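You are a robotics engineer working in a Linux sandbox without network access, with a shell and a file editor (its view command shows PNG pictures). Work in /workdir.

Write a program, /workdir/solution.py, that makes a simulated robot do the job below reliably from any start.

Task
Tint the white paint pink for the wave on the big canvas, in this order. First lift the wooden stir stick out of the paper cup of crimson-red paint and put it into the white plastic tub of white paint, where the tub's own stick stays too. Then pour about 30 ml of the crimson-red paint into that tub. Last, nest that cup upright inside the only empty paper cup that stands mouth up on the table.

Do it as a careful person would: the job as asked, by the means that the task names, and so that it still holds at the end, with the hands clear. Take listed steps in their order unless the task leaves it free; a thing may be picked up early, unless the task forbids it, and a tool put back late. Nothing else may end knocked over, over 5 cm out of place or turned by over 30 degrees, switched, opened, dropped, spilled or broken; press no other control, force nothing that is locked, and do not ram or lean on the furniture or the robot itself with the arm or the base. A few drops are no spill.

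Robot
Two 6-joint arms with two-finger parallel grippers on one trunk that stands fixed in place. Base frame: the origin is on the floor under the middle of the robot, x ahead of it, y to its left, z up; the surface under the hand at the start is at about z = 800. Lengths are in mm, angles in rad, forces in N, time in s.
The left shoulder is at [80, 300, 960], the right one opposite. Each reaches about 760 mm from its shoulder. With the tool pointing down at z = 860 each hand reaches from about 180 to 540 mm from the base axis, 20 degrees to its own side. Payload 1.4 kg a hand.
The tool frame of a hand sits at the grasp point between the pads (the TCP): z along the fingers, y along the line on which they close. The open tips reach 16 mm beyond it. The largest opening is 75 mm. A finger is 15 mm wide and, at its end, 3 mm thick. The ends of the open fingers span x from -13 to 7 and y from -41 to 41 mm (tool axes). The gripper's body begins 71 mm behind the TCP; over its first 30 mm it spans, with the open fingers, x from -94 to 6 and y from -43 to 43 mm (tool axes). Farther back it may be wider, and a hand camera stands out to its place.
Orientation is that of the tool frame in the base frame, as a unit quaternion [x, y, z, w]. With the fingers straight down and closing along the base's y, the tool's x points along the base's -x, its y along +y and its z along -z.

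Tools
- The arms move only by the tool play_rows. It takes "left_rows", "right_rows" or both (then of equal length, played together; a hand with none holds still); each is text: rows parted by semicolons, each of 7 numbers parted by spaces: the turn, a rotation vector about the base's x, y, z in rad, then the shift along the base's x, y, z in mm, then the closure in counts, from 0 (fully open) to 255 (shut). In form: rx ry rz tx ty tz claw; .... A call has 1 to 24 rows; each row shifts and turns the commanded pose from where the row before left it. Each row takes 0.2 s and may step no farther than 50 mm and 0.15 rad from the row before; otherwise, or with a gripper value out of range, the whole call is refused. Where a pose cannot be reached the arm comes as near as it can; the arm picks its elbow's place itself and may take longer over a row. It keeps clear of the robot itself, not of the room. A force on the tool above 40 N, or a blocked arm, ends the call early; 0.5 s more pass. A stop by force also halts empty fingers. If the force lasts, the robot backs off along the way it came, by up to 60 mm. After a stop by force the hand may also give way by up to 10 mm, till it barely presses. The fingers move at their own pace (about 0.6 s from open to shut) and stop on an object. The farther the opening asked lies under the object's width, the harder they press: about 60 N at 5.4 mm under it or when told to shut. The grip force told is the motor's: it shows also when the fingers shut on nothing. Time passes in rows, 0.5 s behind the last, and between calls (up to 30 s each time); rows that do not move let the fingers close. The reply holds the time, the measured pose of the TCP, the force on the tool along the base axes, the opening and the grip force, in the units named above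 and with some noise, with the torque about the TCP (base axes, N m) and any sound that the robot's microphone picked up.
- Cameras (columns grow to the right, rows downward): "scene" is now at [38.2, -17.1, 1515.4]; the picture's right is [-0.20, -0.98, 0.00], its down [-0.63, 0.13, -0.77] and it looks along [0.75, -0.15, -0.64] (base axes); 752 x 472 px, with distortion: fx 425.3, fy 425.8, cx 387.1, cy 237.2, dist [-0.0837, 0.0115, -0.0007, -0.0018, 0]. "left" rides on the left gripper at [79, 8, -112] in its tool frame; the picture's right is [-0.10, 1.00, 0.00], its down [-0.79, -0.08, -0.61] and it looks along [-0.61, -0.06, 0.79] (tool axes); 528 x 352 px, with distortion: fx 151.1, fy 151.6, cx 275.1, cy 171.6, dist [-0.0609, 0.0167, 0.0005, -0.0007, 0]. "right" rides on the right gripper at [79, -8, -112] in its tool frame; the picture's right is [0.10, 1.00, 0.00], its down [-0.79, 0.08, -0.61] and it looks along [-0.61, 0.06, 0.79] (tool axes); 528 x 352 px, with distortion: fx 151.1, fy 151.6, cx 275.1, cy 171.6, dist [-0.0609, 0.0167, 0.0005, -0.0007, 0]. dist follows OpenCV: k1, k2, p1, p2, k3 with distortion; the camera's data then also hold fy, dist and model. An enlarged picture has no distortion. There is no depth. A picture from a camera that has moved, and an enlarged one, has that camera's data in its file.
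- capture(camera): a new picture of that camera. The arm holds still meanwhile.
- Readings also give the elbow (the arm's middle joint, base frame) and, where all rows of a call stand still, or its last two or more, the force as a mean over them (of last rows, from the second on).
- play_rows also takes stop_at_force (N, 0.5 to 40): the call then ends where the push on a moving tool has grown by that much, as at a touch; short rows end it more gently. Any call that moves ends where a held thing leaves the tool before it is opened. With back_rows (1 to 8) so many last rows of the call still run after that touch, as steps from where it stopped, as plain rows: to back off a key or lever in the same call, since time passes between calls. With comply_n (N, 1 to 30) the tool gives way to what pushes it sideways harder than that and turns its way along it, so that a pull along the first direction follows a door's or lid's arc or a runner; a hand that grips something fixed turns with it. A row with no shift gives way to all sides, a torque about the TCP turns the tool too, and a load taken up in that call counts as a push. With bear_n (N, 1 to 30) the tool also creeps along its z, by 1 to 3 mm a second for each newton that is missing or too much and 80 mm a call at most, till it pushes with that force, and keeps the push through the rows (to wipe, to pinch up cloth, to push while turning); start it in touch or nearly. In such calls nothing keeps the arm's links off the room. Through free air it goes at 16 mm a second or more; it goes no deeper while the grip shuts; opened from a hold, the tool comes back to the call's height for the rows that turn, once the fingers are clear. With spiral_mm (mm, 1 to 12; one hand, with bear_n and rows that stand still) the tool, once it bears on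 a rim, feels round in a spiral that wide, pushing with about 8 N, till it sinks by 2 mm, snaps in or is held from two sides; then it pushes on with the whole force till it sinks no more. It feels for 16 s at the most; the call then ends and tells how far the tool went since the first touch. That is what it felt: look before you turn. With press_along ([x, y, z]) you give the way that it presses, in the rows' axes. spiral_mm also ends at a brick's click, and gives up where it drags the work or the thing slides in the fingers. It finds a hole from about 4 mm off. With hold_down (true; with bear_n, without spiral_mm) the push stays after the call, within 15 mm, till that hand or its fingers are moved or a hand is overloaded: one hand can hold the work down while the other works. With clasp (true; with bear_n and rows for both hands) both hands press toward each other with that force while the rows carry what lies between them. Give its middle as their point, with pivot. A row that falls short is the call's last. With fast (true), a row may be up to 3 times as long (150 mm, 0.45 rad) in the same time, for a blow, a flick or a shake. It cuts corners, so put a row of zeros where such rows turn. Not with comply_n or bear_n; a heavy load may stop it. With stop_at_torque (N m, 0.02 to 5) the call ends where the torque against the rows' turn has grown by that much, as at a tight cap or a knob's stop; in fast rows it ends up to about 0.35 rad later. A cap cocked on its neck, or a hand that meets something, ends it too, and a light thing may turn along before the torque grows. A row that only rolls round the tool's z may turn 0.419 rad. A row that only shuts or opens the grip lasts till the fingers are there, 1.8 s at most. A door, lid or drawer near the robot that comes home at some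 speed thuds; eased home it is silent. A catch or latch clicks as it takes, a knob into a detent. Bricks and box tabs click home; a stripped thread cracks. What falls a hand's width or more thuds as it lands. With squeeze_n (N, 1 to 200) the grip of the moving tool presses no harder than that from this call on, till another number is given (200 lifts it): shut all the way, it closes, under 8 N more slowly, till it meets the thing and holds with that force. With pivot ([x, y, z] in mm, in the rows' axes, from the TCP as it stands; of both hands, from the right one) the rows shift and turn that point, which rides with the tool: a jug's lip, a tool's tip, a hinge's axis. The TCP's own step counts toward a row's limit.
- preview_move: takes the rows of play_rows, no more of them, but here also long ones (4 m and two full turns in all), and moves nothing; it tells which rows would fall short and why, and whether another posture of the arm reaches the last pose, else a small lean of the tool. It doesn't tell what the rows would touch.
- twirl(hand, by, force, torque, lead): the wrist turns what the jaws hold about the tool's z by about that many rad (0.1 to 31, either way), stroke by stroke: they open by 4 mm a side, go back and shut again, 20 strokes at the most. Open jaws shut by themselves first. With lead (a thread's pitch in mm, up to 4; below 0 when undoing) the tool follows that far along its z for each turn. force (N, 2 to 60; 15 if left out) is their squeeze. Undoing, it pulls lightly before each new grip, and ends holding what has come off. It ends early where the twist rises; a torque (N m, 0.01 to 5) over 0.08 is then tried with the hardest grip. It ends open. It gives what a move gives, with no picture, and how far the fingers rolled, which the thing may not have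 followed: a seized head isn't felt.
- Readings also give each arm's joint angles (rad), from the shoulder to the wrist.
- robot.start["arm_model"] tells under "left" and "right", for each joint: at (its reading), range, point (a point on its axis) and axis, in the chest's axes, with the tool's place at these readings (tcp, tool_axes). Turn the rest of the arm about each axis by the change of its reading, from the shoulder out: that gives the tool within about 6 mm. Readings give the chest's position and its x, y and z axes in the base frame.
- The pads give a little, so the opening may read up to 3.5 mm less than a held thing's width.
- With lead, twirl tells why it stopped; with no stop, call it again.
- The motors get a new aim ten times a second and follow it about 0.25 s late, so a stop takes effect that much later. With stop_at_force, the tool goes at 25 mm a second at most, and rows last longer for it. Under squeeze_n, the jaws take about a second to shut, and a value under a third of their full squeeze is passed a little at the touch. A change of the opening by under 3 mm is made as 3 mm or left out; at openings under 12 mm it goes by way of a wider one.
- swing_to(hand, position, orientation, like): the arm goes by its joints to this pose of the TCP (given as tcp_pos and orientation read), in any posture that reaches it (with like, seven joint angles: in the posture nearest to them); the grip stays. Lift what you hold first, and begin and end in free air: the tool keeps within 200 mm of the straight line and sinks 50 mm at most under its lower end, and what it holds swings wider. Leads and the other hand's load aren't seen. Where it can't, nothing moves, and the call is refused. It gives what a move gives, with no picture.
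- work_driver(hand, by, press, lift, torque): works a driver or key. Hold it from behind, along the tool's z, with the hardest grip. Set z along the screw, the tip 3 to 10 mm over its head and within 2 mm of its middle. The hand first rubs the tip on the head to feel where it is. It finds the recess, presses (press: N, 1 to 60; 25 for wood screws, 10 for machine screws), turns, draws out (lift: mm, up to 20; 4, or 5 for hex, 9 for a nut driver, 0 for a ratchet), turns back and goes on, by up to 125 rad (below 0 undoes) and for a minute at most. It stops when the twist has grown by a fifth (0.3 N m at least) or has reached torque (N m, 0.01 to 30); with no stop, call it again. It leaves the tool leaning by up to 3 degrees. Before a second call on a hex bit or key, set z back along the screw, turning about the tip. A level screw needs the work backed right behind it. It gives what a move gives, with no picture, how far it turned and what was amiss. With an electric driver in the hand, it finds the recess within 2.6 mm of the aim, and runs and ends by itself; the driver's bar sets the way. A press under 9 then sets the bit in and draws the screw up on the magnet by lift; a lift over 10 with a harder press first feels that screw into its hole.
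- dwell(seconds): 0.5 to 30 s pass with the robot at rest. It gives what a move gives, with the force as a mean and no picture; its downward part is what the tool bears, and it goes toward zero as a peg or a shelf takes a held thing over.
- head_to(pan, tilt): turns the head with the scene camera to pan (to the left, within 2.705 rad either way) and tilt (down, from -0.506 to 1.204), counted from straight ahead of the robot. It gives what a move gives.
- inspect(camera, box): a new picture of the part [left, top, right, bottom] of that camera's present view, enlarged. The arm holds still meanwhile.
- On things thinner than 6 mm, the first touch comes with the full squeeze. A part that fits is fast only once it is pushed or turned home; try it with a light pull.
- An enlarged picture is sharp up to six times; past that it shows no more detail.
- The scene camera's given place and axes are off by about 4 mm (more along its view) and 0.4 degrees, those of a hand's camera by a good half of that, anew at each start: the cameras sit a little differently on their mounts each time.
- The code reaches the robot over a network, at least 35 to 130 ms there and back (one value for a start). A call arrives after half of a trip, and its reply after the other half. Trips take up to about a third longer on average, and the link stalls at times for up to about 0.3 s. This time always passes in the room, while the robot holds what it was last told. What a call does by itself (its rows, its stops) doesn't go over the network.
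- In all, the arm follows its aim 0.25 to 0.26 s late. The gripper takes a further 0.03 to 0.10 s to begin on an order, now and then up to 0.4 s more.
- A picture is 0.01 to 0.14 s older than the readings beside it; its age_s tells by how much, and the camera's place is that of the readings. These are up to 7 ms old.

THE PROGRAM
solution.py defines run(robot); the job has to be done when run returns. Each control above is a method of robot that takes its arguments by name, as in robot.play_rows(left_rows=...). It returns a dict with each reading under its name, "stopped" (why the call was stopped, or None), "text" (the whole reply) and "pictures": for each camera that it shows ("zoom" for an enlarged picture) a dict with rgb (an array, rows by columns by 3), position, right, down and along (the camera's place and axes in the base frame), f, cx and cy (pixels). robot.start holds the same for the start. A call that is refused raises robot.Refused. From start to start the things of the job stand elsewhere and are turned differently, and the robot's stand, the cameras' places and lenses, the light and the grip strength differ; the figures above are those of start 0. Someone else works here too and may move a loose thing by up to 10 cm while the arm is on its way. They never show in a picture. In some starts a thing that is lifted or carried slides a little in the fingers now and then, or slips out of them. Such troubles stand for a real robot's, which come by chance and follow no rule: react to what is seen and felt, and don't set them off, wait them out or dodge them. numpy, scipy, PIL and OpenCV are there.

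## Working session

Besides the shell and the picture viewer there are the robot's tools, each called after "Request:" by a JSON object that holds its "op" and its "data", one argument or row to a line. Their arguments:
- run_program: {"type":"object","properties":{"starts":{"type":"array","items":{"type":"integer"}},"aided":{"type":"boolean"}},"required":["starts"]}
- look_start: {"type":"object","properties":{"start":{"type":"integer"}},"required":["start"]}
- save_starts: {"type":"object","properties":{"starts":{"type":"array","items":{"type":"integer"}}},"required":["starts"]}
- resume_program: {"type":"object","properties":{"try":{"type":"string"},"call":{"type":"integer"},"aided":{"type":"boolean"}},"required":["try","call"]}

Start 0 reads:
time: 0.0
left_tcp_pos: [397.4, 299.7, 885.7]
left_orientation: [0.005, 1.0, 0.003, 0.002]
left_force: [-0.4, 0.2, 0.4]
left_wrist_torque: [-0.01, -0.03, 0.01]
left_gripper_width: 75.1
left_finger_force: 0.1
left_joint angles: [0.005, 0.464, 0.0, 1.627, 1.047, 1.578, -0.005]
left_elbow: [197.8, 299.1, 1196.1]
right_tcp_pos: [397.7, -302.9, 884.6]
right_orientation: [0.0, 1.0, -0.004, 0.001]
right_force: [-0.3, -0.7, 0.3]
right_wrist_torque: [0.0, 0.0, 0.01]
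right_gripper_width: 75.1
right_finger_force: 0.1
right_joint angles: [-0.005, 0.468, 0.0, 1.628, 1.045, 1.578, -0.003]
right_elbow: [198.9, -301.0, 1195.9]
chest position: [-0.2, 0.1, 960.0]
chest axes: [[1.0, 0.0, 0.0], [0.0, 1.0, 0.0], [0.0, 0.0, 1.0]]
head pan, tilt: [-0.201, 0.698]
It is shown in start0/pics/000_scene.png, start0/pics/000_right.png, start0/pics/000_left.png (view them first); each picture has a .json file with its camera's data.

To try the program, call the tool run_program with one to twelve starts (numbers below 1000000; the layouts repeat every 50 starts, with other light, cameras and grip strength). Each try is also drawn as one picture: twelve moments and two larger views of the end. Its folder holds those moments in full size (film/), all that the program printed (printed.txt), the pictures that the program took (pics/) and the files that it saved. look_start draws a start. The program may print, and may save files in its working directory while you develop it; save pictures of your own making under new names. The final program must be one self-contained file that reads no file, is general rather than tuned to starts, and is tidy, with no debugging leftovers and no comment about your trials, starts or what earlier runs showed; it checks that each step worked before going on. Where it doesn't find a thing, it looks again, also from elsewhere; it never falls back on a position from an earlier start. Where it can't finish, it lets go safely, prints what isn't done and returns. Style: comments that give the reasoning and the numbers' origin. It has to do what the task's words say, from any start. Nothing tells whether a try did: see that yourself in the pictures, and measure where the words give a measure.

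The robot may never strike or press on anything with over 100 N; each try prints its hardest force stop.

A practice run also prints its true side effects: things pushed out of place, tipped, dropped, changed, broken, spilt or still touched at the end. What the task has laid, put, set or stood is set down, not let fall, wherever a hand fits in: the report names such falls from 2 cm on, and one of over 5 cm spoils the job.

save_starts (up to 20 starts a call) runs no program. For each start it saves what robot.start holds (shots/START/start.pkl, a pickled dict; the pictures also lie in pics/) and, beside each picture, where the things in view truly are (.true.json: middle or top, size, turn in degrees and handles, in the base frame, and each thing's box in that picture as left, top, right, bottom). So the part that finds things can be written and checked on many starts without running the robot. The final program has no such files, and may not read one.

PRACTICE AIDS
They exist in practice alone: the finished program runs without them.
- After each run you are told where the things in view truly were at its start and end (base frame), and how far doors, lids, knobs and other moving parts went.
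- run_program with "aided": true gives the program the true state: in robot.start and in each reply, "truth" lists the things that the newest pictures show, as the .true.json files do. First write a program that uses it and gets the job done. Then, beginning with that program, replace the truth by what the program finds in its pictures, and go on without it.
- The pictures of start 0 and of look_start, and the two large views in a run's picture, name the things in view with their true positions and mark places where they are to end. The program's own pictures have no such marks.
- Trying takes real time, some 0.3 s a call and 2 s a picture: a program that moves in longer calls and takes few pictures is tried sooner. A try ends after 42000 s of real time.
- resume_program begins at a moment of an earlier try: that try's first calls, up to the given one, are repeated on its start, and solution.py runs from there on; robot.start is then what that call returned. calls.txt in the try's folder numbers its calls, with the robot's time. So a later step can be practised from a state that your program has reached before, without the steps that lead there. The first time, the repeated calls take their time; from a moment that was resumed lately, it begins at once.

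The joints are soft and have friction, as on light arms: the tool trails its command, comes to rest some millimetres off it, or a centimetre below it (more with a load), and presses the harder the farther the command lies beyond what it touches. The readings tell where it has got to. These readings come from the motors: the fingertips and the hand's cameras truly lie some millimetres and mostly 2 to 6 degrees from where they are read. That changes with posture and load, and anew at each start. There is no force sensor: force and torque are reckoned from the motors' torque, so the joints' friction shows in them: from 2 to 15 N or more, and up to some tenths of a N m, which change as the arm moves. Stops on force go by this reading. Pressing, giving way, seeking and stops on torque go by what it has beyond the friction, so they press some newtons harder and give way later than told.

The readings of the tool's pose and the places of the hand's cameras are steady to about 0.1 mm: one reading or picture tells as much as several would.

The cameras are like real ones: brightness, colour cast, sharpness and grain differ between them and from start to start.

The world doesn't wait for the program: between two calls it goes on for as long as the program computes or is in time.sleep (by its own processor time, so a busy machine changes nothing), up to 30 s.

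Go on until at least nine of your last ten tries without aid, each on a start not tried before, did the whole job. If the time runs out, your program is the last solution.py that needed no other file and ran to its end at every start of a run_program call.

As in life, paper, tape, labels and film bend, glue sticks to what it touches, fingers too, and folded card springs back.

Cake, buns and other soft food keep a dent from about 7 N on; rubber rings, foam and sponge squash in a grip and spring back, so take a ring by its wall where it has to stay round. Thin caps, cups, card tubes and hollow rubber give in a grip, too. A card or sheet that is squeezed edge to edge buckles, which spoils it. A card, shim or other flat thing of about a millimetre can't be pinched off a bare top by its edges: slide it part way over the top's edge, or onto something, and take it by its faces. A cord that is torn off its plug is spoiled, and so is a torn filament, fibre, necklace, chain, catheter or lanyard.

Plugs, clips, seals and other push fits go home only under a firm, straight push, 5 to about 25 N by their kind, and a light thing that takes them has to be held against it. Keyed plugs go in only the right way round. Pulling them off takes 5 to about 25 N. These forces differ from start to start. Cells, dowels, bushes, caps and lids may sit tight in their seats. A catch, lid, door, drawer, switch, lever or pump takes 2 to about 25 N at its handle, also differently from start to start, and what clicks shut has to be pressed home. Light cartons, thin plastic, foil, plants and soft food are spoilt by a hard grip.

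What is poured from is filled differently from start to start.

```bash
cd /workdir; ls -laR . | head -50; cat start0/pics/*.json; nproc; free -g; python3 -c "import cv2, numpy, scipy; print(cv2.__version__, numpy.__version__, scipy.__version__)"; python3 --version
```

```text
.:
total 16
drwxr-xr-x  4 agent agent 4096 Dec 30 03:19 .
drwxr-xr-x 22 root  root  4096 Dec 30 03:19 ..
drwxr-xr-x  2 agent agent 4096 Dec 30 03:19 pics
drwxr-xr-x  3 agent agent 4096 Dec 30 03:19 start0

./pics:
total 8
drwxr-xr-x 2 agent agent 4096 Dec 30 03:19 .
drwxr-xr-x 4 agent agent 4096 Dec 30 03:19 ..

./start0:
total 12
drwxr-xr-x 3 agent agent 4096 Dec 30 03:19 .
drwxr-xr-x 4 agent agent 4096 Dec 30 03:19 ..
drwxr-xr-x 2 agent agent 4096 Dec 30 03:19 pics

./start0/pics:
total 916
drwxr-xr-x 2 agent agent   4096 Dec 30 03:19 .
drwxr-xr-x 3 agent agent   4096 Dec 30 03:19 ..
-rw-r--r-- 1 agent agent    275 Jan  1  1970 000_left.json
-rw-r--r-- 1 agent agent 226319 Jan  1  1970 000_left.png
-rw-r--r-- 1 agent agent    275 Jan  1  1970 000_right.json
-rw-r--r-- 1 agent agent 241936 Jan  1  1970 000_right.png
-rw-r--r-- 1 agent agent    276 Jan  1  1970 000_scene.json
-rw-r--r-- 1 agent agent 440418 Jan  1  1970 000_scene.png
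{"position": [317.4, 306.6, 997.7], "right": [0.1068, 0.9943, 0.0073], "down": [0.7836, -0.0886, 0.6149], "along": [0.6121, -0.0599, -0.7886], "f": 151.1, "cx": 275.1, "cy": 171.6, "fy": 151.6, "dist": [-0.0609, 0.0167, 0.0005, -0.0007, 0], "model": "radial", "age_s": 0.024}{"position": [317.7, -309.2, 996.0], "right": [-0.0974, 0.9953, -0.007], "down": [0.7853, 0.0812, 0.6138], "along": [0.6114, 0.0544, -0.7894], "f": 151.1, "cx": 275.1, "cy": 171.6, "fy": 151.6, "dist": [-0.0609, 0.0167, 0.0005, -0.0007, 0], "model": "radial", "age_s": 0.019}{"position": [38.2, -17.1, 1515.4], "right": [-0.1993, -0.9799, 0.0], "down": [-0.6302, 0.1281, -0.7658], "along": [0.7505, -0.1526, -0.6431], "f": 425.3, "cx": 387.1, "cy": 237.2, "fy": 425.8, "dist": [-0.0837, 0.0115, -0.0007, -0.0018, 0], "model": "radial", "age_s": 0.041}2
               total        used        free      shared  buff/cache   available
Mem:               3           0           3           0           0           3
Swap:              0           0           0
4.12.0 2.3.5 1.16.1
Python 3.13.15
```

View /workdir/start0/pics/000_scene.png

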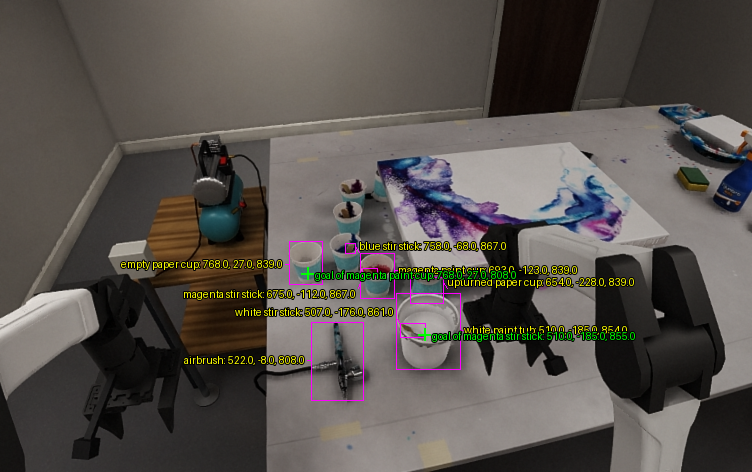

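View /workdir/start0/pics/000_right.png

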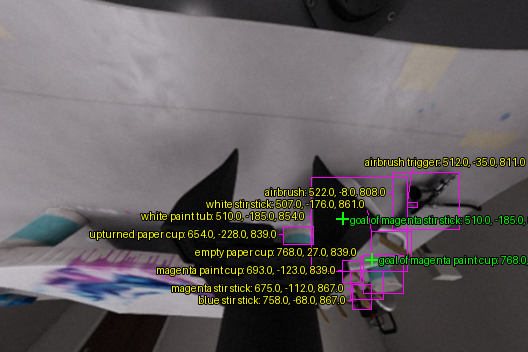

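View /workdir/start0/pics/000_left.png

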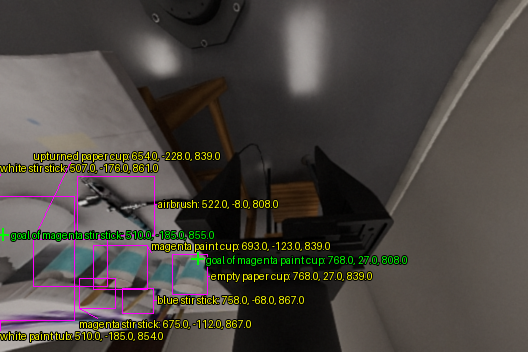

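Request:
{"op": "save_starts", "data": {
  "starts": [0,1,2,3,4,5,6,7,8,9,10,11,12,13,14,15,16,17,18,19]
}}

```text
shots/0: start.pkl, pics/000_scene.true.json, pics/000_right.true.json, pics/000_left.true.json
shots/1: start.pkl, pics/000_scene.true.json, pics/000_right.true.json, pics/000_left.true.json
shots/2: start.pkl, pics/000_scene.true.json, pics/000_right.true.json, pics/000_left.true.json
shots/3: start.pkl, pics/000_scene.true.json, pics/000_right.true.json, pics/000_left.true.json
shots/4: start.pkl, pics/000_scene.true.json, pics/000_right.true.json, pics/000_left.true.json
shots/5: start.pkl, pics/000_scene.true.json, pics/000_right.true.json, pics/000_left.true.json
shots/6: start.pkl, pics/000_scene.true.json, pics/000_right.true.json, pics/000_left.true.json
shots/7: start.pkl, pics/000_scene.true.json, pics/000_right.true.json, pics/000_left.true.json
shots/8: start.pkl, pics/000_scene.true.json, pics/000_right.true.json, pics/000_left.true.json
shots/9: start.pkl, pics/000_scene.true.json, pics/000_right.true.json, pics/000_left.true.json
shots/10: start.pkl, pics/000_scene.true.json, pics/000_right.true.json, pics/000_left.true.json
shots/11: start.pkl, pics/000_scene.true.json, pics/000_right.true.json, pics/000_left.true.json
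shots/12: start.pkl, pics/000_scene.true.json, pics/000_right.true.json, pics/000_left.true.json
shots/13: start.pkl, pics/000_scene.true.json, pics/000_right.true.json, pics/000_left.true.json
shots/14: start.pkl, pics/000_scene.true.json, pics/000_right.true.json, pics/000_left.true.json
shots/15: start.pkl, pics/000_scene.true.json, pics/000_right.true.json, pics/000_left.true.json
shots/16: start.pkl, pics/000_scene.true.json, pics/000_right.true.json, pics/000_left.true.json
shots/17: start.pkl, pics/000_scene.true.json, pics/000_right.true.json, pics/000_left.true.json
shots/18: start.pkl, pics/000_scene.true.json, pics/000_right.true.json, pics/000_left.true.json
shots/19: start.pkl, pics/000_scene.true.json, pics/000_right.true.json, pics/000_left.true.json
```

```bash
cd /workdir; ls shots/0/pics; cat shots/0/pics/000_scene.true.json; echo; python3 -c "
import pickle
s=pickle.load(open('shots/0/start.pkl','rb'))
for k,v in s.items():
    if k=='pictures':
        for c,p in v.items(): print(c,{a:(b.shape if a=='rgb' else b) for a,b in p.items()})
    else: print(k,repr(v))
"
```

```text
000_left.json
000_left.png
000_left.true.json
000_right.json
000_right.png
000_right.true.json
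000_scene.json
000_scene.png
000_scene.true.json
{"time_s": 0.0, "things": [{"name": "magenta stir stick", "centre": [675.0, -112.0, 867.0], "size": [150.0, 15.0, 2.0], "yaw": 148.0, "tilt": 55, "foot_top_z": [805.0, 928.0], "box": [362, 268, 377, 277]}, {"name": "white paint tub", "centre": [510.0, -185.0, 854.0], "size": [110.0, 107.0, 108.0], "yaw": 90.0, "tilt": 0, "foot_top_z": [800.0, 908.0], "box": [396, 293, 460, 369]}, {"name": "magenta paint cup", "centre": [693.0, -123.0, 839.0], "size": [70.0, 69.0, 78.0], "yaw": 90.0, "tilt": 0, "foot_top_z": [800.0, 878.0], "box": [360, 253, 394, 298]}, {"name": "empty paper cup", "centre": [768.0, 27.0, 839.0], "size": [70.0, 69.0, 78.0], "yaw": 87.0, "tilt": 0, "foot_top_z": [800.0, 878.0], "box": [289, 241, 322, 284]}, {"name": "white stir stick", "centre": [507.0, -176.0, 861.0], "size": [150.0, 15.0, 2.0], "yaw": 109.0, "tilt": 49, "foot_top_z": [804.0, 919.0], "box": [400, 323, 425, 337]}, {"name": "upturned paper cup", "centre": [654.0, -228.0, 839.0], "size": [70.0, 69.0, 78.0], "yaw": -50.0, "tilt": 180, "foot_top_z": [800.0, 878.0], "box": [410, 277, 443, 303]}, {"name": "airbrush trigger", "centre": [512.0, -35.0, 811.0], "handles": [[512.0, -39.0, 811.0]], "moves": "slides", "axis": [0.01, 1.0, -0.08], "now": -0.0, "shut_open": [0.0, 3.0]}, {"name": "airbrush", "centre": [522.0, -8.0, 808.0], "size": [182.0, 93.0, 28.0], "yaw": 179.0, "tilt": 5, "foot_top_z": [787.0, 830.0], "box": [311, 322, 363, 400]}, {"name": "blue stir stick", "centre": [758.0, -68.0, 867.0], "size": [150.0, 15.0, 2.0], "yaw": -173.0, "tilt": 55, "foot_top_z": [805.0, 928.0], "box": [345, 243, 355, 253]}]}
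stopped None
text 'time: 0.0\nleft_tcp_pos: [397.4, 299.7, 885.7]\nleft_orientation: [0.005, 1.0, 0.003, 0.002]\nleft_force: [-0.4, 0.2, 0.4]\nleft_wrist_torque: [-0.01, -0.03, 0.01]\nleft_gripper_width: 75.1\nleft_finger_force: 0.1\nleft_joint angles: [0.005, 0.464, 0.0, 1.627, 1.047, 1.578, -0.005]\nleft_elbow: [197.8, 299.1, 1196.1]\nright_tcp_pos: [397.7, -302.9, 884.6]\nright_orientation: [0.0, 1.0, -0.004, 0.001]\nright_force: [-0.3, -0.7, 0.3]\nright_wrist_torque: [0.0, 0.0, 0.01]\nright_gripper_width: 75.1\nright_finger_force: 0.1\nright_joint angles: [-0.005, 0.468, 0.0, 1.628, 1.045, 1.578, -0.003]\nright_elbow: [198.9, -301.0, 1195.9]\nchest position: [-0.2, 0.1, 960.0]\nchest axes: [[1.0, 0.0, 0.0], [0.0, 1.0, 0.0], [0.0, 0.0, 1.0]]\nhead pan, tilt: [-0.201, 0.698]'
time 0.0
left_tcp_pos [397.4, 299.7, 885.7]
left_orientation [0.005, 1.0, 0.003, 0.002]
left_force [-0.4, 0.2, 0.4]
left_wrist_torque [-0.01, -0.03, 0.01]
left_gripper_width 75.1
left_finger_force 0.1
left_joint angles [0.005, 0.464, 0.0, 1.627, 1.047, 1.578, -0.005]
left_elbow [197.8, 299.1, 1196.1]
right_tcp_pos [397.7, -302.9, 884.6]
right_orientation [0.0, 1.0, -0.004, 0.001]
right_force [-0.3, -0.7, 0.3]
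right_wrist_torque [0.0, 0.0, 0.01]
right_gripper_width 75.1
right_finger_force 0.1
right_joint angles [-0.005, 0.468, 0.0, 1.628, 1.045, 1.578, -0.003]
right_elbow [198.9, -301.0, 1195.9]
chest position [-0.2, 0.1, 960.0]
chest axes [[1.0, 0.0, 0.0], [0.0, 1.0, 0.0], [0.0, 0.0, 1.0]]
head pan, tilt [-0.201, 0.698]
scene {'position': array([  38.2,  -17.1, 1515.4]), 'right': array([-0.1993, -0.9799,  0.    ]), 'down': array([-0.6302,  0.1281, -0.7658]), 'along': array([ 0.7505, -0.1526, -0.6431]), 'f': 425.3, 'cx': 387.1, 'cy': 237.2, 'fy': 425.8, 'dist': array([-0.0837,  0.0115, -0.0007, -0.0018,  0.    ]), 'model': 'radial', 'age_s': 0.041, 'rgb': (472, 752, 3)}
right {'position': array([ 317.7, -309.2,  996. ]), 'right': array([-0.0974,  0.9953, -0.007 ]), 'down': array([0.7853, 0.0812, 0.6138]), 'along': array([ 0.6114,  0.0544, -0.7894]), 'f': 151.1, 'cx': 275.1, 'cy': 171.6, 'fy': 151.6, 'dist': array([-0.0609,  0.0167,  0.0005, -0.0007,  0.    ]), 'model': 'radial', 'age_s': 0.019, 'rgb': (352, 528, 3)}
left {'position': array([317.4, 306.6, 997.7]), 'right': array([0.1068, 0.9943, 0.0073]), 'down': array([ 0.7836, -0.0886,  0.6149]), 'along': array([ 0.6121, -0.0599, -0.7886]), 'f': 151.1, 'cx': 275.1, 'cy': 171.6, 'fy': 151.6, 'dist': array([-0.0609,  0.0167,  0.0005, -0.0007,  0.    ]), 'model': 'radial', 'age_s': 0.024, 'rgb': (352, 528, 3)}
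arm_model {'left': {'at': [0.00471, 0.46496, 0.0, 1.627, 1.04667, 1.57813, -0.00524], 'range': [[-2.58309, 3.01942], [-1.53589, 2.05949], [0.0, 0.0], [0.03491, 3.05433], [-1.53589, 1.53589], [0.03491, 3.10669], [-2.05949, 2.05949]], 'point': [[60.0, 300.0, -40.9], [80.0, 299.9, 0.0], [80.0, 299.9, 0.0], [198.4, 299.3, 236.0], [440.7, 298.2, 166.0], [480.4, 298.1, 92.2], [441.0, 298.5, 56.7]], 'axis': [[0.0, 0.0, -1.0], [0.0046, 1.0, 0.0], [0.0, 0.0, 0.0], [0.0046, 1.0, 0.0], [0.0046, 1.0, 0.0], [1.0, -0.0046, 0.003], [-0.003, -0.0074, 1.0]], 'slides': [False, False, False, False, False, False, False], 'tcp': [397.4, 299.9, -74.4], 'tool_axes': [[-0.9999, 0.0098, -0.0029], [0.0098, 0.9999, 0.0074], [0.003, 0.0074, -1.0]]}, 'right': {'at': [-0.00454, 0.4674, 0.0, 1.62787, 1.04475, 1.57708, -0.00419], 'range': [[-2.58309, 3.01942], [-1.53589, 2.05949], [0.0, 0.0], [0.03491, 3.05433], [-1.53589, 1.53589], [0.03491, 3.10669], [-2.05949, 2.05949]], 'point': [[60.0, -300.0, -40.9], [80.0, -300.1, 0.0], [80.0, -300.1, 0.0], [199.0, -300.6, 235.7], [441.1, -301.7, 164.9], [480.7, -301.9, 91.0], [441.2, -302.0, 55.6]], 'axis': [[0.0, 0.0, 1.0], [0.0046, 1.0, 0.0], [0.0, 0.0, 0.0], [0.0046, 1.0, 0.0], [0.0046, 1.0, 0.0], [-1.0, 0.0046, -0.0016], [0.0016, -0.0063, -1.0]], 'slides': [False, False, False, False, False, False, False], 'tcp': [397.4, -302.8, -75.4], 'tool_axes': [[-1.0, 0.0004, -0.0016], [0.0004, 1.0, -0.0063], [0.0016, -0.0063, -1.0]]}}
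```

View /workdir/shots/0/pics/000_scene.png

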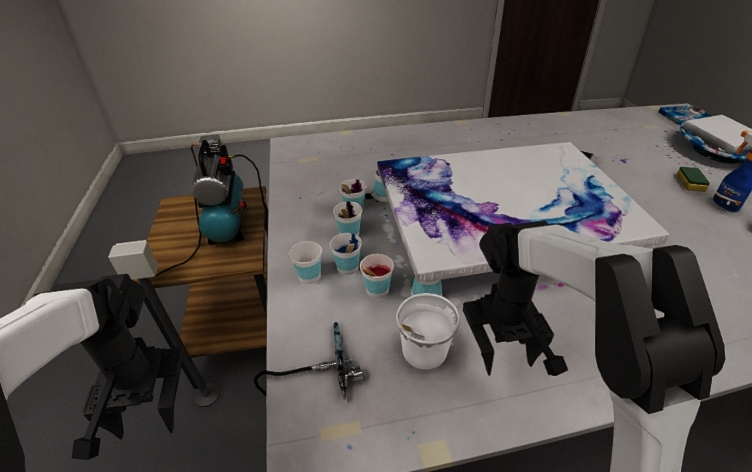

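Request:
{"op": "save_starts", "data": {
  "starts": [20,21,22,23,24,25,26,27,28,29,30,31,32,33,34,35,36,37,38,39]
}}

```text
shots/20: start.pkl, pics/000_scene.true.json, pics/000_right.true.json, pics/000_left.true.json
shots/21: start.pkl, pics/000_scene.true.json, pics/000_right.true.json, pics/000_left.true.json
shots/22: start.pkl, pics/000_scene.true.json, pics/000_right.true.json, pics/000_left.true.json
shots/23: start.pkl, pics/000_scene.true.json, pics/000_right.true.json, pics/000_left.true.json
shots/24: start.pkl, pics/000_scene.true.json, pics/000_right.true.json, pics/000_left.true.json
shots/25: start.pkl, pics/000_scene.true.json, pics/000_right.true.json, pics/000_left.true.json
shots/26: start.pkl, pics/000_scene.true.json, pics/000_right.true.json, pics/000_left.true.json
shots/27: start.pkl, pics/000_scene.true.json, pics/000_right.true.json, pics/000_left.true.json
shots/28: start.pkl, pics/000_scene.true.json, pics/000_right.true.json, pics/000_left.true.json
shots/29: start.pkl, pics/000_scene.true.json, pics/000_right.true.json, pics/000_left.true.json
shots/30: start.pkl, pics/000_scene.true.json, pics/000_right.true.json, pics/000_left.true.json
shots/31: start.pkl, pics/000_scene.true.json, pics/000_right.true.json, pics/000_left.true.json
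shots/32: start.pkl, pics/000_scene.true.json, pics/000_right.true.json, pics/000_left.true.json
shots/33: start.pkl, pics/000_scene.true.json, pics/000_right.true.json, pics/000_left.true.json
shots/34: start.pkl, pics/000_scene.true.json, pics/000_right.true.json, pics/000_left.true.json
shots/35: start.pkl, pics/000_scene.true.json, pics/000_right.true.json, pics/000_left.true.json
shots/36: start.pkl, pics/000_scene.true.json, pics/000_right.true.json, pics/000_left.true.json
shots/37: start.pkl, pics/000_scene.true.json, pics/000_right.true.json, pics/000_left.true.json
shots/38: start.pkl, pics/000_scene.true.json, pics/000_right.true.json, pics/000_left.true.json
shots/39: start.pkl, pics/000_scene.true.json, pics/000_right.true.json, pics/000_left.true.json
```

```bash
cd /workdir; mkdir -p tmp; cat > tmp/list.py <<'E'
import json,pickle,glob,numpy as np,os
for s in sorted(int(x) for x in os.listdir('shots')):
    t=json.load(open(f'shots/{s}/pics/000_scene.true.json'))['things']
    st=pickle.load(open(f'shots/{s}/start.pkl','rb'))
    d={x['name']:x for x in t}
    def f(n,extra=False):
        if n not in d: return '-'*14
        x=d[n]; r='%4d %4d %3d'%tuple(x['centre'])
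        if extra: r+=' y%4d t%2d'%(x['yaw'],x['tilt'])
        return r
    print('%2d'%s,'|',f('magenta paint cup'),'|',f('magenta stir stick',1),'|',f('white paint tub',1),'|',f('white stir stick',1),'|',f('empty paper cup'),'|',f('upturned paper cup'),'|',st['head pan, tilt'])
names=set()
for s in os.listdir('shots'):
    for x in json.load(open(f'shots/{s}/pics/000_scene.true.json'))['things']: names.add((x['name'],tuple(x.get('size',()))))
print(names)
E
python3 tmp/list.py
```

```text
 0 |  693 -123 839 |  675 -112 867 y 148 t55 |  510 -185 854 y  90 t 0 |  507 -176 861 y 109 t49 |  768   27 839 |  654 -228 839 | [-0.201, 0.698]
 1 |  693  -73 839 |  675  -62 867 y 148 t55 |  510 -135 854 y  90 t 0 |  507 -126 861 y 109 t49 |  753  132 839 |  654 -178 839 | [0.227, 0.86]
 2 |  693 -123 839 |  675 -112 867 y 148 t55 |  510 -185 854 y  90 t 0 |  507 -176 861 y 109 t49 |  715   88 839 |  654 -228 839 | [-0.056, 0.983]
 3 |  643 -123 839 |  625 -112 867 y 148 t55 |  460 -185 854 y  90 t 0 |  457 -176 861 y 109 t49 |  759   79 839 |  604 -228 839 | [-0.017, 0.955]
 4 |  643  -73 839 |  625  -62 867 y 148 t55 |  460 -135 854 y  90 t 0 |  457 -126 861 y 109 t49 |  731  101 839 |  604 -178 839 | [-0.232, 1.004]
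 5 |  693  -23 839 |  675  -12 867 y 148 t55 |  510  -85 854 y  90 t 0 |  507  -76 861 y 109 t49 |  683  118 839 |  654 -128 839 | [0.307, 0.859]
 6 |  643  -73 839 |  625  -62 867 y 148 t55 |  460 -135 854 y  90 t 0 |  457 -126 861 y 109 t49 |  668  131 839 |  604 -178 839 | [0.204, 0.834]
 7 |  643  -73 839 |  625  -62 867 y 148 t55 |  460 -135 854 y  90 t 0 |  457 -126 861 y 109 t49 |  720  124 839 |  604 -178 839 | [-0.222, 0.855]
 8 |  593  -73 839 |  575  -62 867 y 148 t55 |  410 -135 854 y  90 t 0 |  407 -126 861 y 109 t49 |  684  125 839 |  554 -722 839 | [0.056, 0.918]
 9 |  693  -73 839 |  675  -62 867 y 148 t55 |  510 -135 854 y  90 t 0 |  507 -126 861 y 109 t49 |  617  143 839 |  654 -178 839 | [0.271, 0.97]
10 |  693  -73 839 |  675  -62 867 y 148 t55 |  510 -135 854 y  90 t 0 |  507 -126 861 y 109 t49 |  801  110 839 |  654 -178 839 | [0.262, 0.71]
11 |  693  -73 839 |  675  -62 867 y 148 t55 |  510 -135 854 y  90 t 0 |  507 -126 861 y 109 t49 |  706   74 839 |  654 -178 839 | [-0.382, 0.995]
12 |  593  -73 839 |  575  -62 867 y 148 t55 |  410 -135 854 y  90 t 0 |  407 -126 861 y 109 t49 |  723  106 839 |  554 -178 839 | [0.152, 0.806]
13 |  693  -73 839 |  675  -62 867 y 148 t55 |  510 -135 854 y  90 t 0 |  507 -126 861 y 109 t49 |  734   90 839 |  654 -178 839 | [0.141, 0.88]
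14 |  643  -73 839 |  625  -62 867 y 148 t55 |  460 -135 854 y  90 t 0 |  457 -126 861 y 109 t49 |  720   80 839 |  604 -178 839 | [-0.501, 0.731]
15 |  693 -123 839 |  675 -112 867 y 148 t55 |  510 -185 854 y  90 t 0 |  507 -176 861 y 109 t49 |  779   58 839 |  654 -228 839 | [-0.309, 0.833]
16 |  643  -73 839 |  625  -62 867 y 148 t55 |  460 -135 854 y  90 t 0 |  457 -126 861 y 109 t49 |  643  109 839 |  604 -178 839 | [0.225, 1.011]
17 |  593  -73 839 |  575  -62 867 y 148 t55 |  410 -135 854 y  90 t 0 |  407 -126 861 y 109 t49 |  653  113 839 |  554 -178 839 | [0.3, 1.025]
18 |  593  -73 839 |  575  -62 867 y 148 t55 |  410 -135 854 y  90 t 0 |  407 -126 861 y 109 t49 |  674   94 839 |  554 -722 839 | [-0.15, 1.042]
19 |  693  -73 839 |  675  -62 867 y 148 t55 |  510 -135 854 y  90 t 0 |  507 -126 861 y 109 t49 |  686  134 839 |  654 -178 839 | [-0.265, 1.033]
20 |  743  -73 839 |  725  -62 867 y 148 t55 |  560 -135 854 y  90 t 0 |  557 -126 861 y 109 t49 |  770  107 839 |  704 -178 839 | [0.202, 0.857]
21 |  693  -73 839 |  675  -62 867 y 148 t55 |  510 -135 854 y  90 t 0 |  507 -126 861 y 109 t49 |  722   93 839 |  654 -178 839 | [-0.11, 0.824]
22 |  643  -23 839 |  625  -12 867 y 148 t55 |  460  -85 854 y  90 t 0 |  457  -76 861 y 109 t49 |  740  143 839 |  604 -672 839 | [-0.131, 0.836]
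23 |  593  -73 839 |  575  -62 867 y 148 t55 |  410 -135 854 y  90 t 0 |  407 -126 861 y 109 t49 |  694   92 839 |  554 -178 839 | [0.017, 0.997]
24 |  693  -73 839 |  675  -62 867 y 148 t55 |  510 -135 854 y  90 t 0 |  507 -126 861 y 109 t49 |  725   94 839 |  654 -178 839 | [-0.445, 0.798]
25 |  593  -73 839 |  575  -62 867 y 148 t55 |  410 -135 854 y  90 t 0 |  407 -126 861 y 109 t49 |  663   80 839 |  554 -722 839 | [-0.279, 0.883]
26 |  643  -73 839 |  625  -62 867 y 148 t55 |  460 -135 854 y  90 t 0 |  457 -126 861 y 109 t49 |  619   58 839 |  604 -178 839 | [-0.166, 0.74]
27 |  643  -23 839 |  625  -12 867 y 148 t55 |  460  -85 854 y  90 t 0 |  457  -76 861 y 109 t49 |  663  179 839 |  604 -672 839 | [-0.119, 0.909]
28 |  643  -23 839 |  625  -12 867 y 148 t55 |  460  -85 854 y  90 t 0 |  457  -76 861 y 109 t49 |  709  141 839 |  604 -672 839 | [0.234, 0.932]
29 |  693 -123 839 |  675 -112 867 y 148 t55 |  510 -185 854 y  90 t 0 |  507 -176 861 y 109 t49 |  766   92 839 |  654 -228 839 | [-0.065, 0.826]
30 |  643  -23 839 |  625  -12 867 y 148 t55 |  460  -85 854 y  90 t 0 |  457  -76 861 y 109 t49 |  621  126 839 |  604 -672 839 | [0.309, 1.087]
31 |  643  -23 839 |  625  -12 867 y 148 t55 |  460  -85 854 y  90 t 0 |  457  -76 861 y 109 t49 |  628  113 839 |  604 -672 839 | [0.347, 1.061]
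32 |  593  -73 839 |  575  -62 867 y 148 t55 |  410 -135 854 y  90 t 0 |  407 -126 861 y 109 t49 |  710   87 839 |  554 -178 839 | [-0.079, 0.901]
33 |  743  -73 839 |  725  -62 867 y 148 t55 |  560 -135 854 y  90 t 0 |  557 -126 861 y 109 t49 |  737   63 839 |  704 -178 839 | [-0.361, 1.009]
34 |  643  -23 839 |  625  -12 867 y 148 t55 |  460  -85 854 y  90 t 0 |  457  -76 861 y 109 t49 |  699  190 839 |  604 -672 839 | [0.257, 0.869]
35 |  693  -73 839 |  675  -62 867 y 148 t55 |  510 -135 854 y  90 t 0 |  507 -126 861 y 109 t49 |  698   91 839 |  654 -178 839 | [-0.119, 0.696]
36 |  643  -73 839 |  625  -62 867 y 148 t55 |  460 -135 854 y  90 t 0 |  457 -126 861 y 109 t49 |  691   99 839 |  604 -178 839 | [0.201, 0.829]
37 |  693  -23 839 |  675  -12 867 y 148 t55 |  510  -85 854 y  90 t 0 |  507  -76 861 y 109 t49 |  805  137 839 |  654 -128 839 | [0.232, 0.911]
38 |  693  -23 839 |  675  -12 867 y 148 t55 |  510  -85 854 y  90 t 0 |  507  -76 861 y 109 t49 |  811  124 839 |  654 -128 839 | [0.222, 0.726]
39 |  593  -73 839 |  575  -62 867 y 148 t55 |  410 -135 854 y  90 t 0 |  407 -126 861 y 109 t49 |  668  123 839 |  554 -178 839 | [-0.113, 1.04]
{('magenta stir stick', (150.0, 15.0, 2.0)), ('white stir stick', (150.0, 15.0, 2.0)), ('white paint tub', (110.0, 107.0, 108.0)), ('magenta paint cup', (70.0, 69.0, 78.0)), ('empty paper cup', (70.0, 69.0, 78.0)), ('blue paint cup', (70.0, 69.0, 78.0)), ('airbrush', (182.0, 93.0, 28.0)), ('upturned paper cup', (70.0, 69.0, 78.0)), ('large wet canvas', (610.0, 457.0, 30.0)), ('airbrush trigger', ()), ('blue stir stick', (150.0, 15.0, 2.0))}
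```

```bash
cd /workdir; cat > tmp/mont.py <<'E'
import cv2,numpy as np,sys
def mont(files,out,cols=2,scale=1.0,labels=None):
    ims=[cv2.imread(f) if isinstance(f,str) else f for f in files]
    ims=[cv2.resize(i,None,fx=scale,fy=scale,interpolation=cv2.INTER_CUBIC if scale>1 else cv2.INTER_AREA) for i in ims]
    h=max(i.shape[0] for i in ims); w=max(i.shape[1] for i in ims)
    rows=(len(ims)+cols-1)//cols
    M=np.zeros((rows*h,cols*w,3),np.uint8)
    for k,i in enumerate(ims):
        r,c=divmod(k,cols); M[r*h:r*h+i.shape[0],c*w:c*w+i.shape[1]]=i
        if labels: cv2.putText(M,str(labels[k]),(c*w+4,r*h+16),cv2.FONT_HERSHEY_SIMPLEX,0.5,(0,255,255),1)
    cv2.imwrite(out,M)
E
cd /workdir; python3 -c "
import sys; sys.path.insert(0,'tmp')
from mont import *
S=[1,8,14,20,30,38]
mont([f'shots/{s}/pics/000_scene.png' for s in S],'tmp/m.png',2,1.0,S)
"
```

```text
(no output)
```

View /workdir/tmp/m.png

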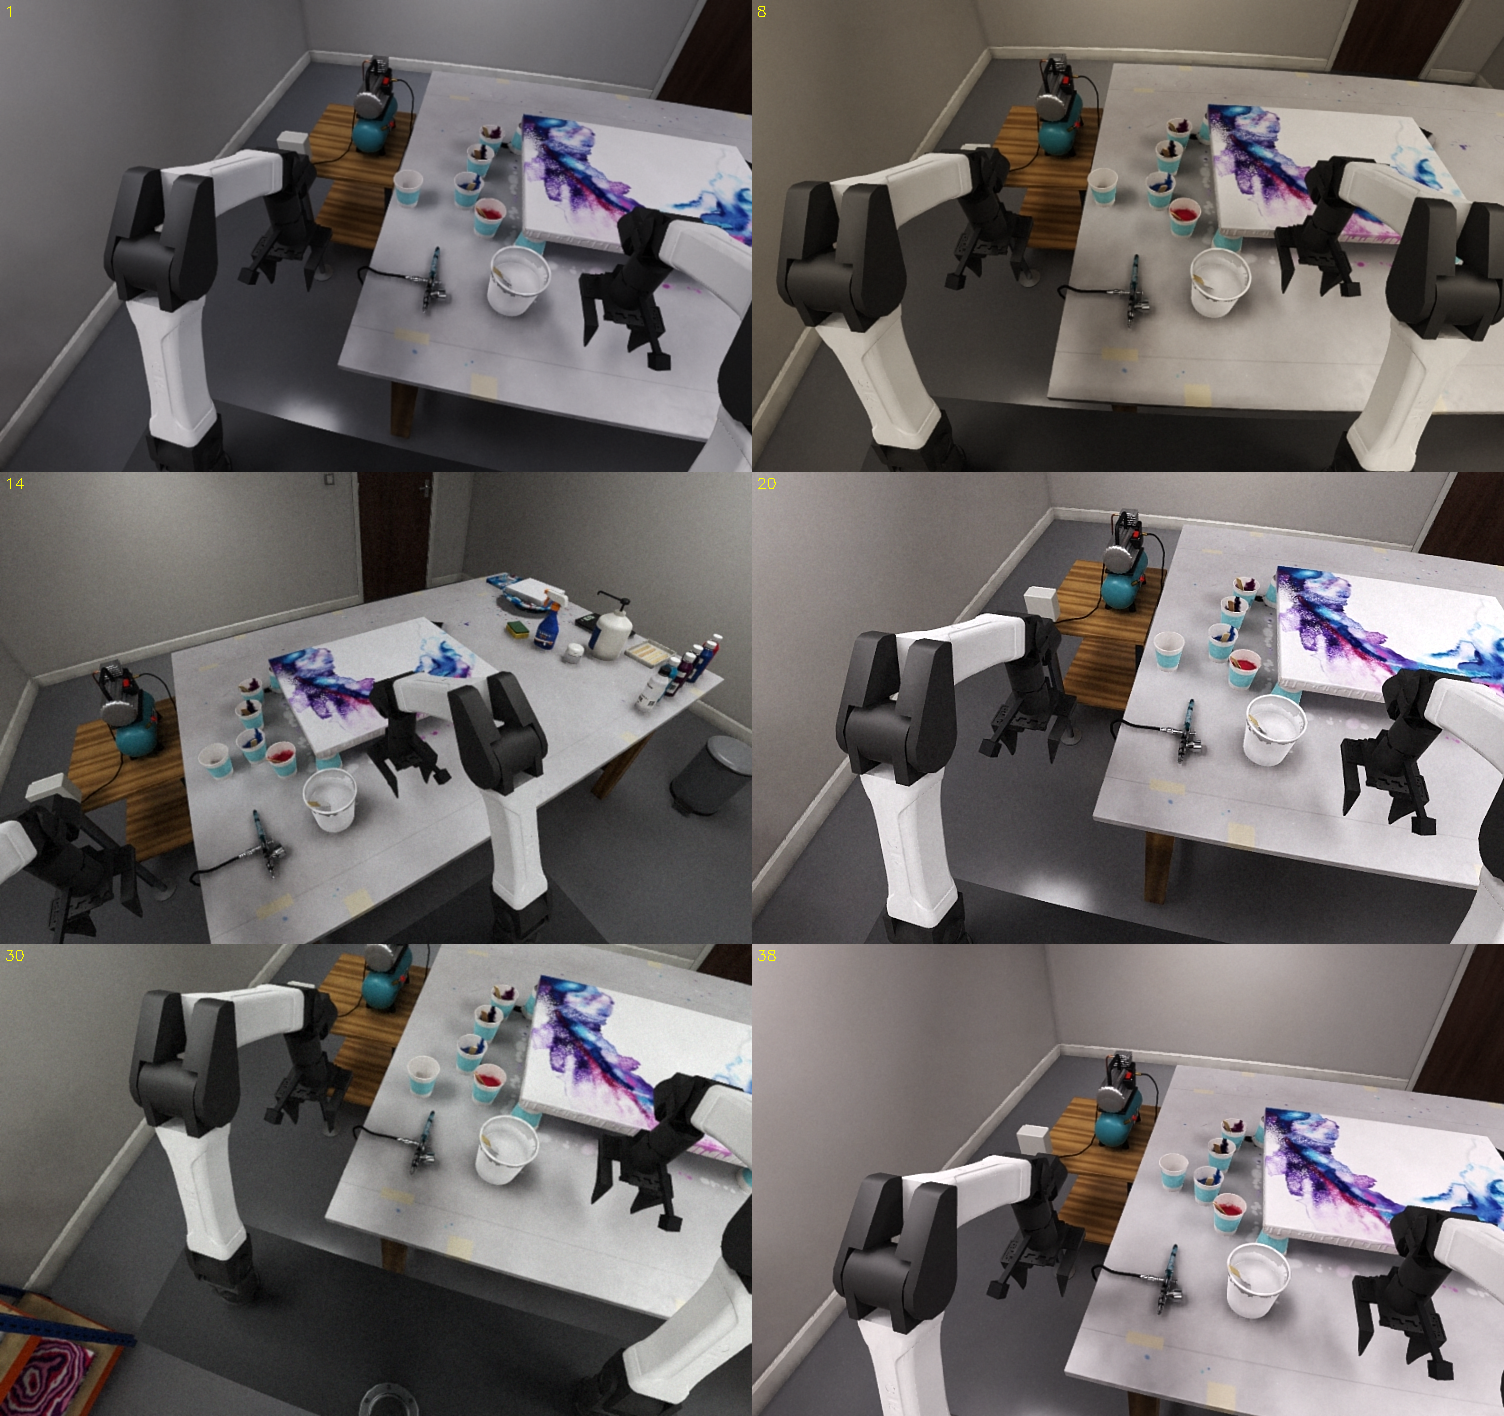

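```bash
cd /workdir; cat > solution.py <<'E'
import numpy as np
def run(robot):
    r=robot.inspect(camera="scene", box=[280,170,480,380])
    print(r.keys()); print(r['text']); print({k:(v.shape if k=='rgb' else v) for k,v in r['pictures']['zoom'].items()})
    r=robot.inspect(camera="scene", box=[340,235,420,305])
    print({k:(v.shape if k=='rgb' else v) for k,v in r['pictures']['zoom'].items()})
    r=robot.inspect(camera="scene", box=[380,280,480,380])
    r=robot.inspect(camera="scene", box=[270,225,350,295])
    r=robot.head_to(pan=0.0,tilt=0.85)
    print(r['text'], r['pictures'].keys())
    r=robot.play_rows(right_rows="0 0 0 0 0 40 0; 0 0 0 0 0 40 0;0 0 0 0 0 0 0")
    print(r['text'], r['pictures'].keys())
    r=robot.preview_move(right_rows="0 0 0 300 0 40 0; 0 -0.8 0 0 0 40 0;0 0 0 200 0 0 0")
    print(r)
    r=robot.capture(camera="right")
    print(r['text'], r['pictures'].keys())
    r=robot.dwell(seconds=1)
    print(r['text'], r['pictures'].keys())
    print(robot.start['truth'] if 'truth' in robot.start else None)
E
```

```text
(no output)
```

Request:
{"op": "run_program", "data": {
  "starts": [0],
  "aided": true
}}

```text
start 0: the program ran to its end; ended at 5 s after 9 calls; force stops 0; side effects: none; picture: runs/003_start0/film.png
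truly, at the start (base frame, mm): magenta stir stick middle [675.0, -112.0, 867.0], turned 148.0 degrees; white paint tub middle [510.0, -185.0, 854.0], turned 90.0 degrees; magenta paint cup middle [693.0, -123.0, 839.0], turned 90.0 degrees; empty paper cup middle [768.0, 27.0, 839.0], turned 87.0 degrees; white stir stick middle [507.0, -176.0, 861.0], turned 109.0 degrees; upturned paper cup middle [654.0, -228.0, 839.0], turned -50.0 degrees; airbrush trigger middle [512.0, -35.0, 811.0], slid to -0.0 (shut 0.0, open 3.0); airbrush middle [522.0, -8.0, 808.0], turned 179.0 degrees; blue stir stick middle [758.0, -68.0, 867.0], turned -173.0 degrees
truly, at the end (base frame, mm): magenta stir stick middle [675.0, -112.0, 867.0], turned 148.0 degrees; white paint tub middle [510.0, -185.0, 854.0], turned 90.0 degrees; magenta paint cup middle [693.0, -123.0, 839.0], turned 90.0 degrees; empty paper cup middle [768.0, 27.0, 839.0], turned 87.0 degrees; white stir stick middle [507.0, -176.0, 861.0], turned 109.0 degrees; upturned paper cup middle [654.0, -228.0, 839.0], turned -50.0 degrees; airbrush middle [522.0, -8.0, 808.0], turned 179.0 degrees; blue stir stick middle [758.0, -68.0, 867.0], turned -173.0 degrees
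truly, parts that move: airbrush trigger slides from 0 (shut) to 3 (open) mm: -0 at the start, -0 to -0 on the way, -0 at the end
2.0, -8.0, 808.0], 'size': [182.0, 93.0, 28.0], 'yaw': 179.0, 'tilt': 5, 'foot_top_z': [787.0, 830.0]}, {'name': 'blue stir stick', 'centre': [758.0, -68.0, 867.0], 'size': [150.0, 15.0, 2.0], 'yaw': -173.0, 'tilt': 55, 'foot_top_z': [805.0, 928.0]}], 'pictures': {}}
taken dict_keys(['right'])
time: 4.5
left_tcp_pos: [397.4, 299.5, 885.7]
left_orientation: [0.005, 1.0, 0.003, 0.002]
left_force: [0.3, -0.5, -0.5]
left_mean force: [0.05, -0.11, -0.03]
left_wrist_torque: [-0.01, -0.01, -0.04]
left_gripper_width: 75.1
left_finger_force: 0.2
left_joint angles: [0.005, 0.464, 0.0, 1.627, 1.047, 1.578, -0.005]
left_elbow: [197.8, 299.1, 1196.1]
right_tcp_pos: [396.9, -303.0, 959.6]
right_orientation: [0.001, 1.0, -0.003, -0.007]
right_force: [-0.2, -0.1, -2.0]
right_mean force: [-0.62, -0.1, -1.82]
right_wrist_torque: [0.03, -0.04, -0.01]
right_gripper_width: 75.1
right_finger_force: 0.1
right_joint angles: [-0.005, 0.44, 0.0, 1.372, 1.346, 1.578, -0.003]
right_elbow: [192.1, -300.9, 1199.1]
chest position: [-0.2, 0.1, 960.0]
chest axes: [[1.0, 0.0, 0.0], [0.0, 1.0, 0.0], [0.0, 0.0, 1.0]]
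head pan, tilt: [0.002, 0.85] dict_keys([])
[{'name': 'magenta stir stick', 'centre': [675.0, -112.0, 867.0], 'size': [150.0, 15.0, 2.0], 'yaw': 148.0, 'tilt': 55, 'foot_top_z': [805.0, 928.0]}, {'name': 'white paint tub', 'centre': [510.0, -185.0, 854.0], 'size': [110.0, 107.0, 108.0], 'yaw': 90.0, 'tilt': 0, 'foot_top_z': [800.0, 908.0]}, {'name': 'magenta paint cup', 'centre': [693.0, -123.0, 839.0], 'size': [70.0, 69.0, 78.0], 'yaw': 90.0, 'tilt': 0, 'foot_top_z': [800.0, 878.0]}, {'name': 'empty paper cup', 'centre': [768.0, 27.0, 839.0], 'size': [70.0, 69.0, 78.0], 'yaw': 87.0, 'tilt': 0, 'foot_top_z': [800.0, 878.0]}, {'name': 'white stir stick', 'centre': [507.0, -176.0, 861.0], 'size': [150.0, 15.0, 2.0], 'yaw': 109.0, 'tilt': 49, 'foot_top_z': [804.0, 919.0]}, {'name': 'upturned paper cup', 'centre': [654.0, -228.0, 839.0], 'size': [70.0, 69.0, 78.0], 'yaw': -50.0, 'tilt': 180, 'foot_top_z': [800.0, 878.0]}, {'name': 'airbrush trigger', 'centre': [512.0, -35.0, 811.0], 'handles': [[512.0, -39.0, 811.0]], 'moves': 'slides', 'axis': [0.01, 1.0, -0.08], 'now': -0.0, 'shut_open': [0.0, 3.0]}, {'name': 'airbrush', 'centre': [522.0, -8.0, 808.0], 'size': [182.0, 93.0, 28.0], 'yaw': 179.0, 'tilt': 5, 'foot_top_z': [787.0, 830.0]}, {'name': 'blue stir stick', 'centre': [758.0, -68.0, 867.0], 'size': [150.0, 15.0, 2.0], 'yaw': -173.0, 'tilt': 55, 'foot_top_z': [805.0, 928.0]}]
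```

```bash
cd /workdir; ls -R runs/003_start0; cat runs/003_start0/calls.txt; cut -c1-700 runs/003_start0/printed.txt | head -70
```

```text
runs/003_start0:
calls.txt
film
film.png
pics
printed.txt
solution.py

runs/003_start0/film:
00_0s.png
01_0s.png
02_0s.png
03_0s.png
04_0s.png
05_0s.png
06_5s.png
07_5s.png
08_5s.png
09_5s.png
10_5s.png
11_5s.png

runs/003_start0/pics:
000_left.json
000_left.png
000_right.json
000_right.png
000_scene.json
000_scene.png
001_zoom.json
001_zoom.png
002_zoom.json
002_zoom.png
003_zoom.json
003_zoom.png
004_zoom.json
004_zoom.png
008_right.json
008_right.png
1 0.1 s inspect
2 0.2 s inspect
3 0.3 s inspect
4 0.4 s inspect
5 1.6 s head_to
6 2.8 s play_rows
7 2.9 s preview_move
8 2.9 s capture
9 4.5 s dwell
dict_keys(['stopped', 'text', '2.22 times; it has an f, cx and cy of its own', 'truth', 'pictures'])
2.22 times; it has an f, cx and cy of its own
{'position': array([  38.2,  -17.1, 1515.4]), 'right': array([-0.1993, -0.9799,  0.    ]), 'down': array([-0.6302,  0.1281, -0.7658]), 'along': array([ 0.7505, -0.1526, -0.6431]), 'f': 944.6, 'cx': 391.6, 'cy': 149.8, 'age_s': 0.022, 'rgb': (472, 752, 3)}
{'position': array([  38.2,  -17.1, 1515.4]), 'right': array([-0.1993, -0.9799,  0.    ]), 'down': array([-0.6302,  0.1281, -0.7658]), 'along': array([ 0.7505, -0.1526, -0.6431]), 'f': 2860.6, 'cx': 423.7, 'cy': 14.4, 'age_s': 0.046, 'rgb': (472, 752, 3)}
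time: 1.6
left_tcp_pos: [397.4, 299.5, 885.7]
left_orientation: [0.005, 1.0, 0.003, 0.002]
left_force: [-0.6, 0.0, -0.8]
left_wrist_torque: [-0.01, -0.03, 0.0]
left_gripper_width: 75.1
left_finger_force: 0.1
left_joint angles: [0.005, 0.464, 0.0, 1.627, 1.047, 1.578, -0.005]
left_elbow: [197.8, 299.1, 1196.1]
right_tcp_pos: [397.8, -303.1, 884.6]
right_orientation: [0.001, 1.0, -0.004, 0.001]
right_force: [-0.1, -0.1, 0.5]
right_wrist_torque: [-0.01, 0.0, -0.02]
right_gripper_width: 75.1
right_finger_force: 0.1
right_joint angles: [-0.005, 0.468, 0.0, 1.628, 1.045, 1.578, -0.003]
right_elbow: [198.9, -301.0, 1195.9]
chest position: [-0.2, 0.1, 960.0]
chest axes: [[1.0, 0.0, 0.0], [0.0, 1.0, 0.0], [0.0, 0.0, 1.0]]
head pan, tilt: [0.0, 0.85] dict_keys([])
time: 2.8
left_tcp_pos: [397.4, 299.5, 885.7]
left_orientation: [0.005, 1.0, 0.003, 0.002]
left_force: [0.8, 0.3, -0.5]
left_wrist_torque: [0.02, -0.03, 0.01]
left_gripper_width: 75.1
left_finger_force: 0.0
left_joint angles: [0.005, 0.464, 0.0, 1.627, 1.047, 1.578, -0.005]
left_elbow: [197.8, 299.1, 1196.1]
right_tcp_pos: [396.4, -302.8, 959.1]
right_orientation: [0.0, 1.0, -0.003, -0.009]
right_force: [0.6, 0.4, -1.4]
right_wrist_torque: [-0.02, -0.01, 0.03]
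right_gripper_width: 75.1
right_finger_force: 0.1
right_joint angles: [-0.005, 0.438, 0.0, 1.374, 1.346, 1.578, -0.003]
right_elbow: [192.1, -300.9, 1199.1]
right joints allow a turn about the tool's z of: [2.094, -2.094]
chest position: [-0.2, 0.1, 960.0]
chest axes: [[1.0, 0.0, 0.0], [0.0, 1.0, 0.0], [0.0, 0.0, 1.0]]
head pan, tilt: [0.002, 0.85] dict_keys([])
{'stopped': None, 'text': 'right hand would fall short: row 1, 2, 3 (row 1: joint 4 at its end (1 is at the shoulder); short by 246.0 mm and 0.0 rad; no clear posture reaches the last pose from here)', 'right hand would fall short': 'row 1, 2, 3 (row 1: joint 4 at its end (1 is at the shoulder); short by 246.0 mm and 0.0 rad; no clear posture reaches the last pose from here)', 'truth': [{'name': 'magenta stir stick', 'centre': [675.0, -112.0, 867.0], 'size': [150.0, 15.0, 2.0], 'yaw': 148.0, 'tilt': 55, 'foot_top_z': [805.0, 928.0]}, {'name': 'white paint tub', 'centre': [510.0, -185.0, 854.0], 'size': [110.0, 107.0, 108.0], 'yaw': 90.0, 'tilt': 0, 'foot_top_z': [800.0, 908.0]}, {'name': 'ma
taken dict_keys(['right'])
time: 4.5
left_tcp_pos: [397.4, 299.5, 885.7]
left_orientation: [0.005, 1.0, 0.003, 0.002]
left_force: [0.3, -0.5, -0.5]
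left_mean force: [0.05, -0.11, -0.03]
left_wrist_torque: [-0.01, -0.01, -0.04]
left_gripper_width: 75.1
left_finger_force: 0.2
left_joint angles: [0.005, 0.464, 0.0, 1.627, 1.047, 1.578, -0.005]
left_elbow: [197.8, 299.1, 1196.1]
right_tcp_pos: [396.9, -303.0, 959.6]
right_orientation: [0.001, 1.0, -0.003, -0.007]
right_force: [-0.2, -0.1, -2.0]
right_mean force: [-0.62, -0.1, -1.82]
right_wrist_torque: [0.03, -0.04, -0.01]
right_gripper_width: 75.1
right_finger_force: 0.1
right_joint angles: [-0.005, 0.44, 0.0, 1.372, 1.346, 1.578, -0.003]
right_elbow: [192.1, -300.9, 1199.1]
chest position: [-0.2, 0.1, 960.0]
chest axes: [[1.0, 0.0, 0.0], [0.0, 1.0, 0.0], [0.0, 0.0, 1.0]]
head pan, tilt: [0.002, 0.85] dict_keys([])
[{'name': 'magenta stir stick', 'centre': [675.0, -112.0, 867.0], 'size': [150.0, 15.0, 2.0], 'yaw': 148.0, 'tilt': 55, 'foot_top_z': [805.0, 928.0]}, {'name': 'white paint tub', 'centre': [510.0, -185.0, 854.0], 'size': [110.0, 107.0, 108.0], 'yaw': 90.0, 'tilt': 0, 'foot_top_z': [800.0, 908.0]}, {'name': 'magenta paint cup', 'centre': [693.0, -123.0, 839.0], 'size': [70.0, 69.0, 78.0], 'yaw': 90.0, 'tilt': 0, 'foot_top_z': [800.0, 878.0]}, {'name': 'empty paper cup', 'centre': [768.0, 27.0, 839.0], 'size': [70.0, 69.0, 78.0], 'yaw': 87.0, 'tilt': 0, 'foot_top_z': [800.0, 878.0]}, {'name': 'white stir stick', 'centre': [507.0, -176.0, 861.0], 'size': [150.0, 15.0, 2.0], 'yaw': 109.0, 'tilt'
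```

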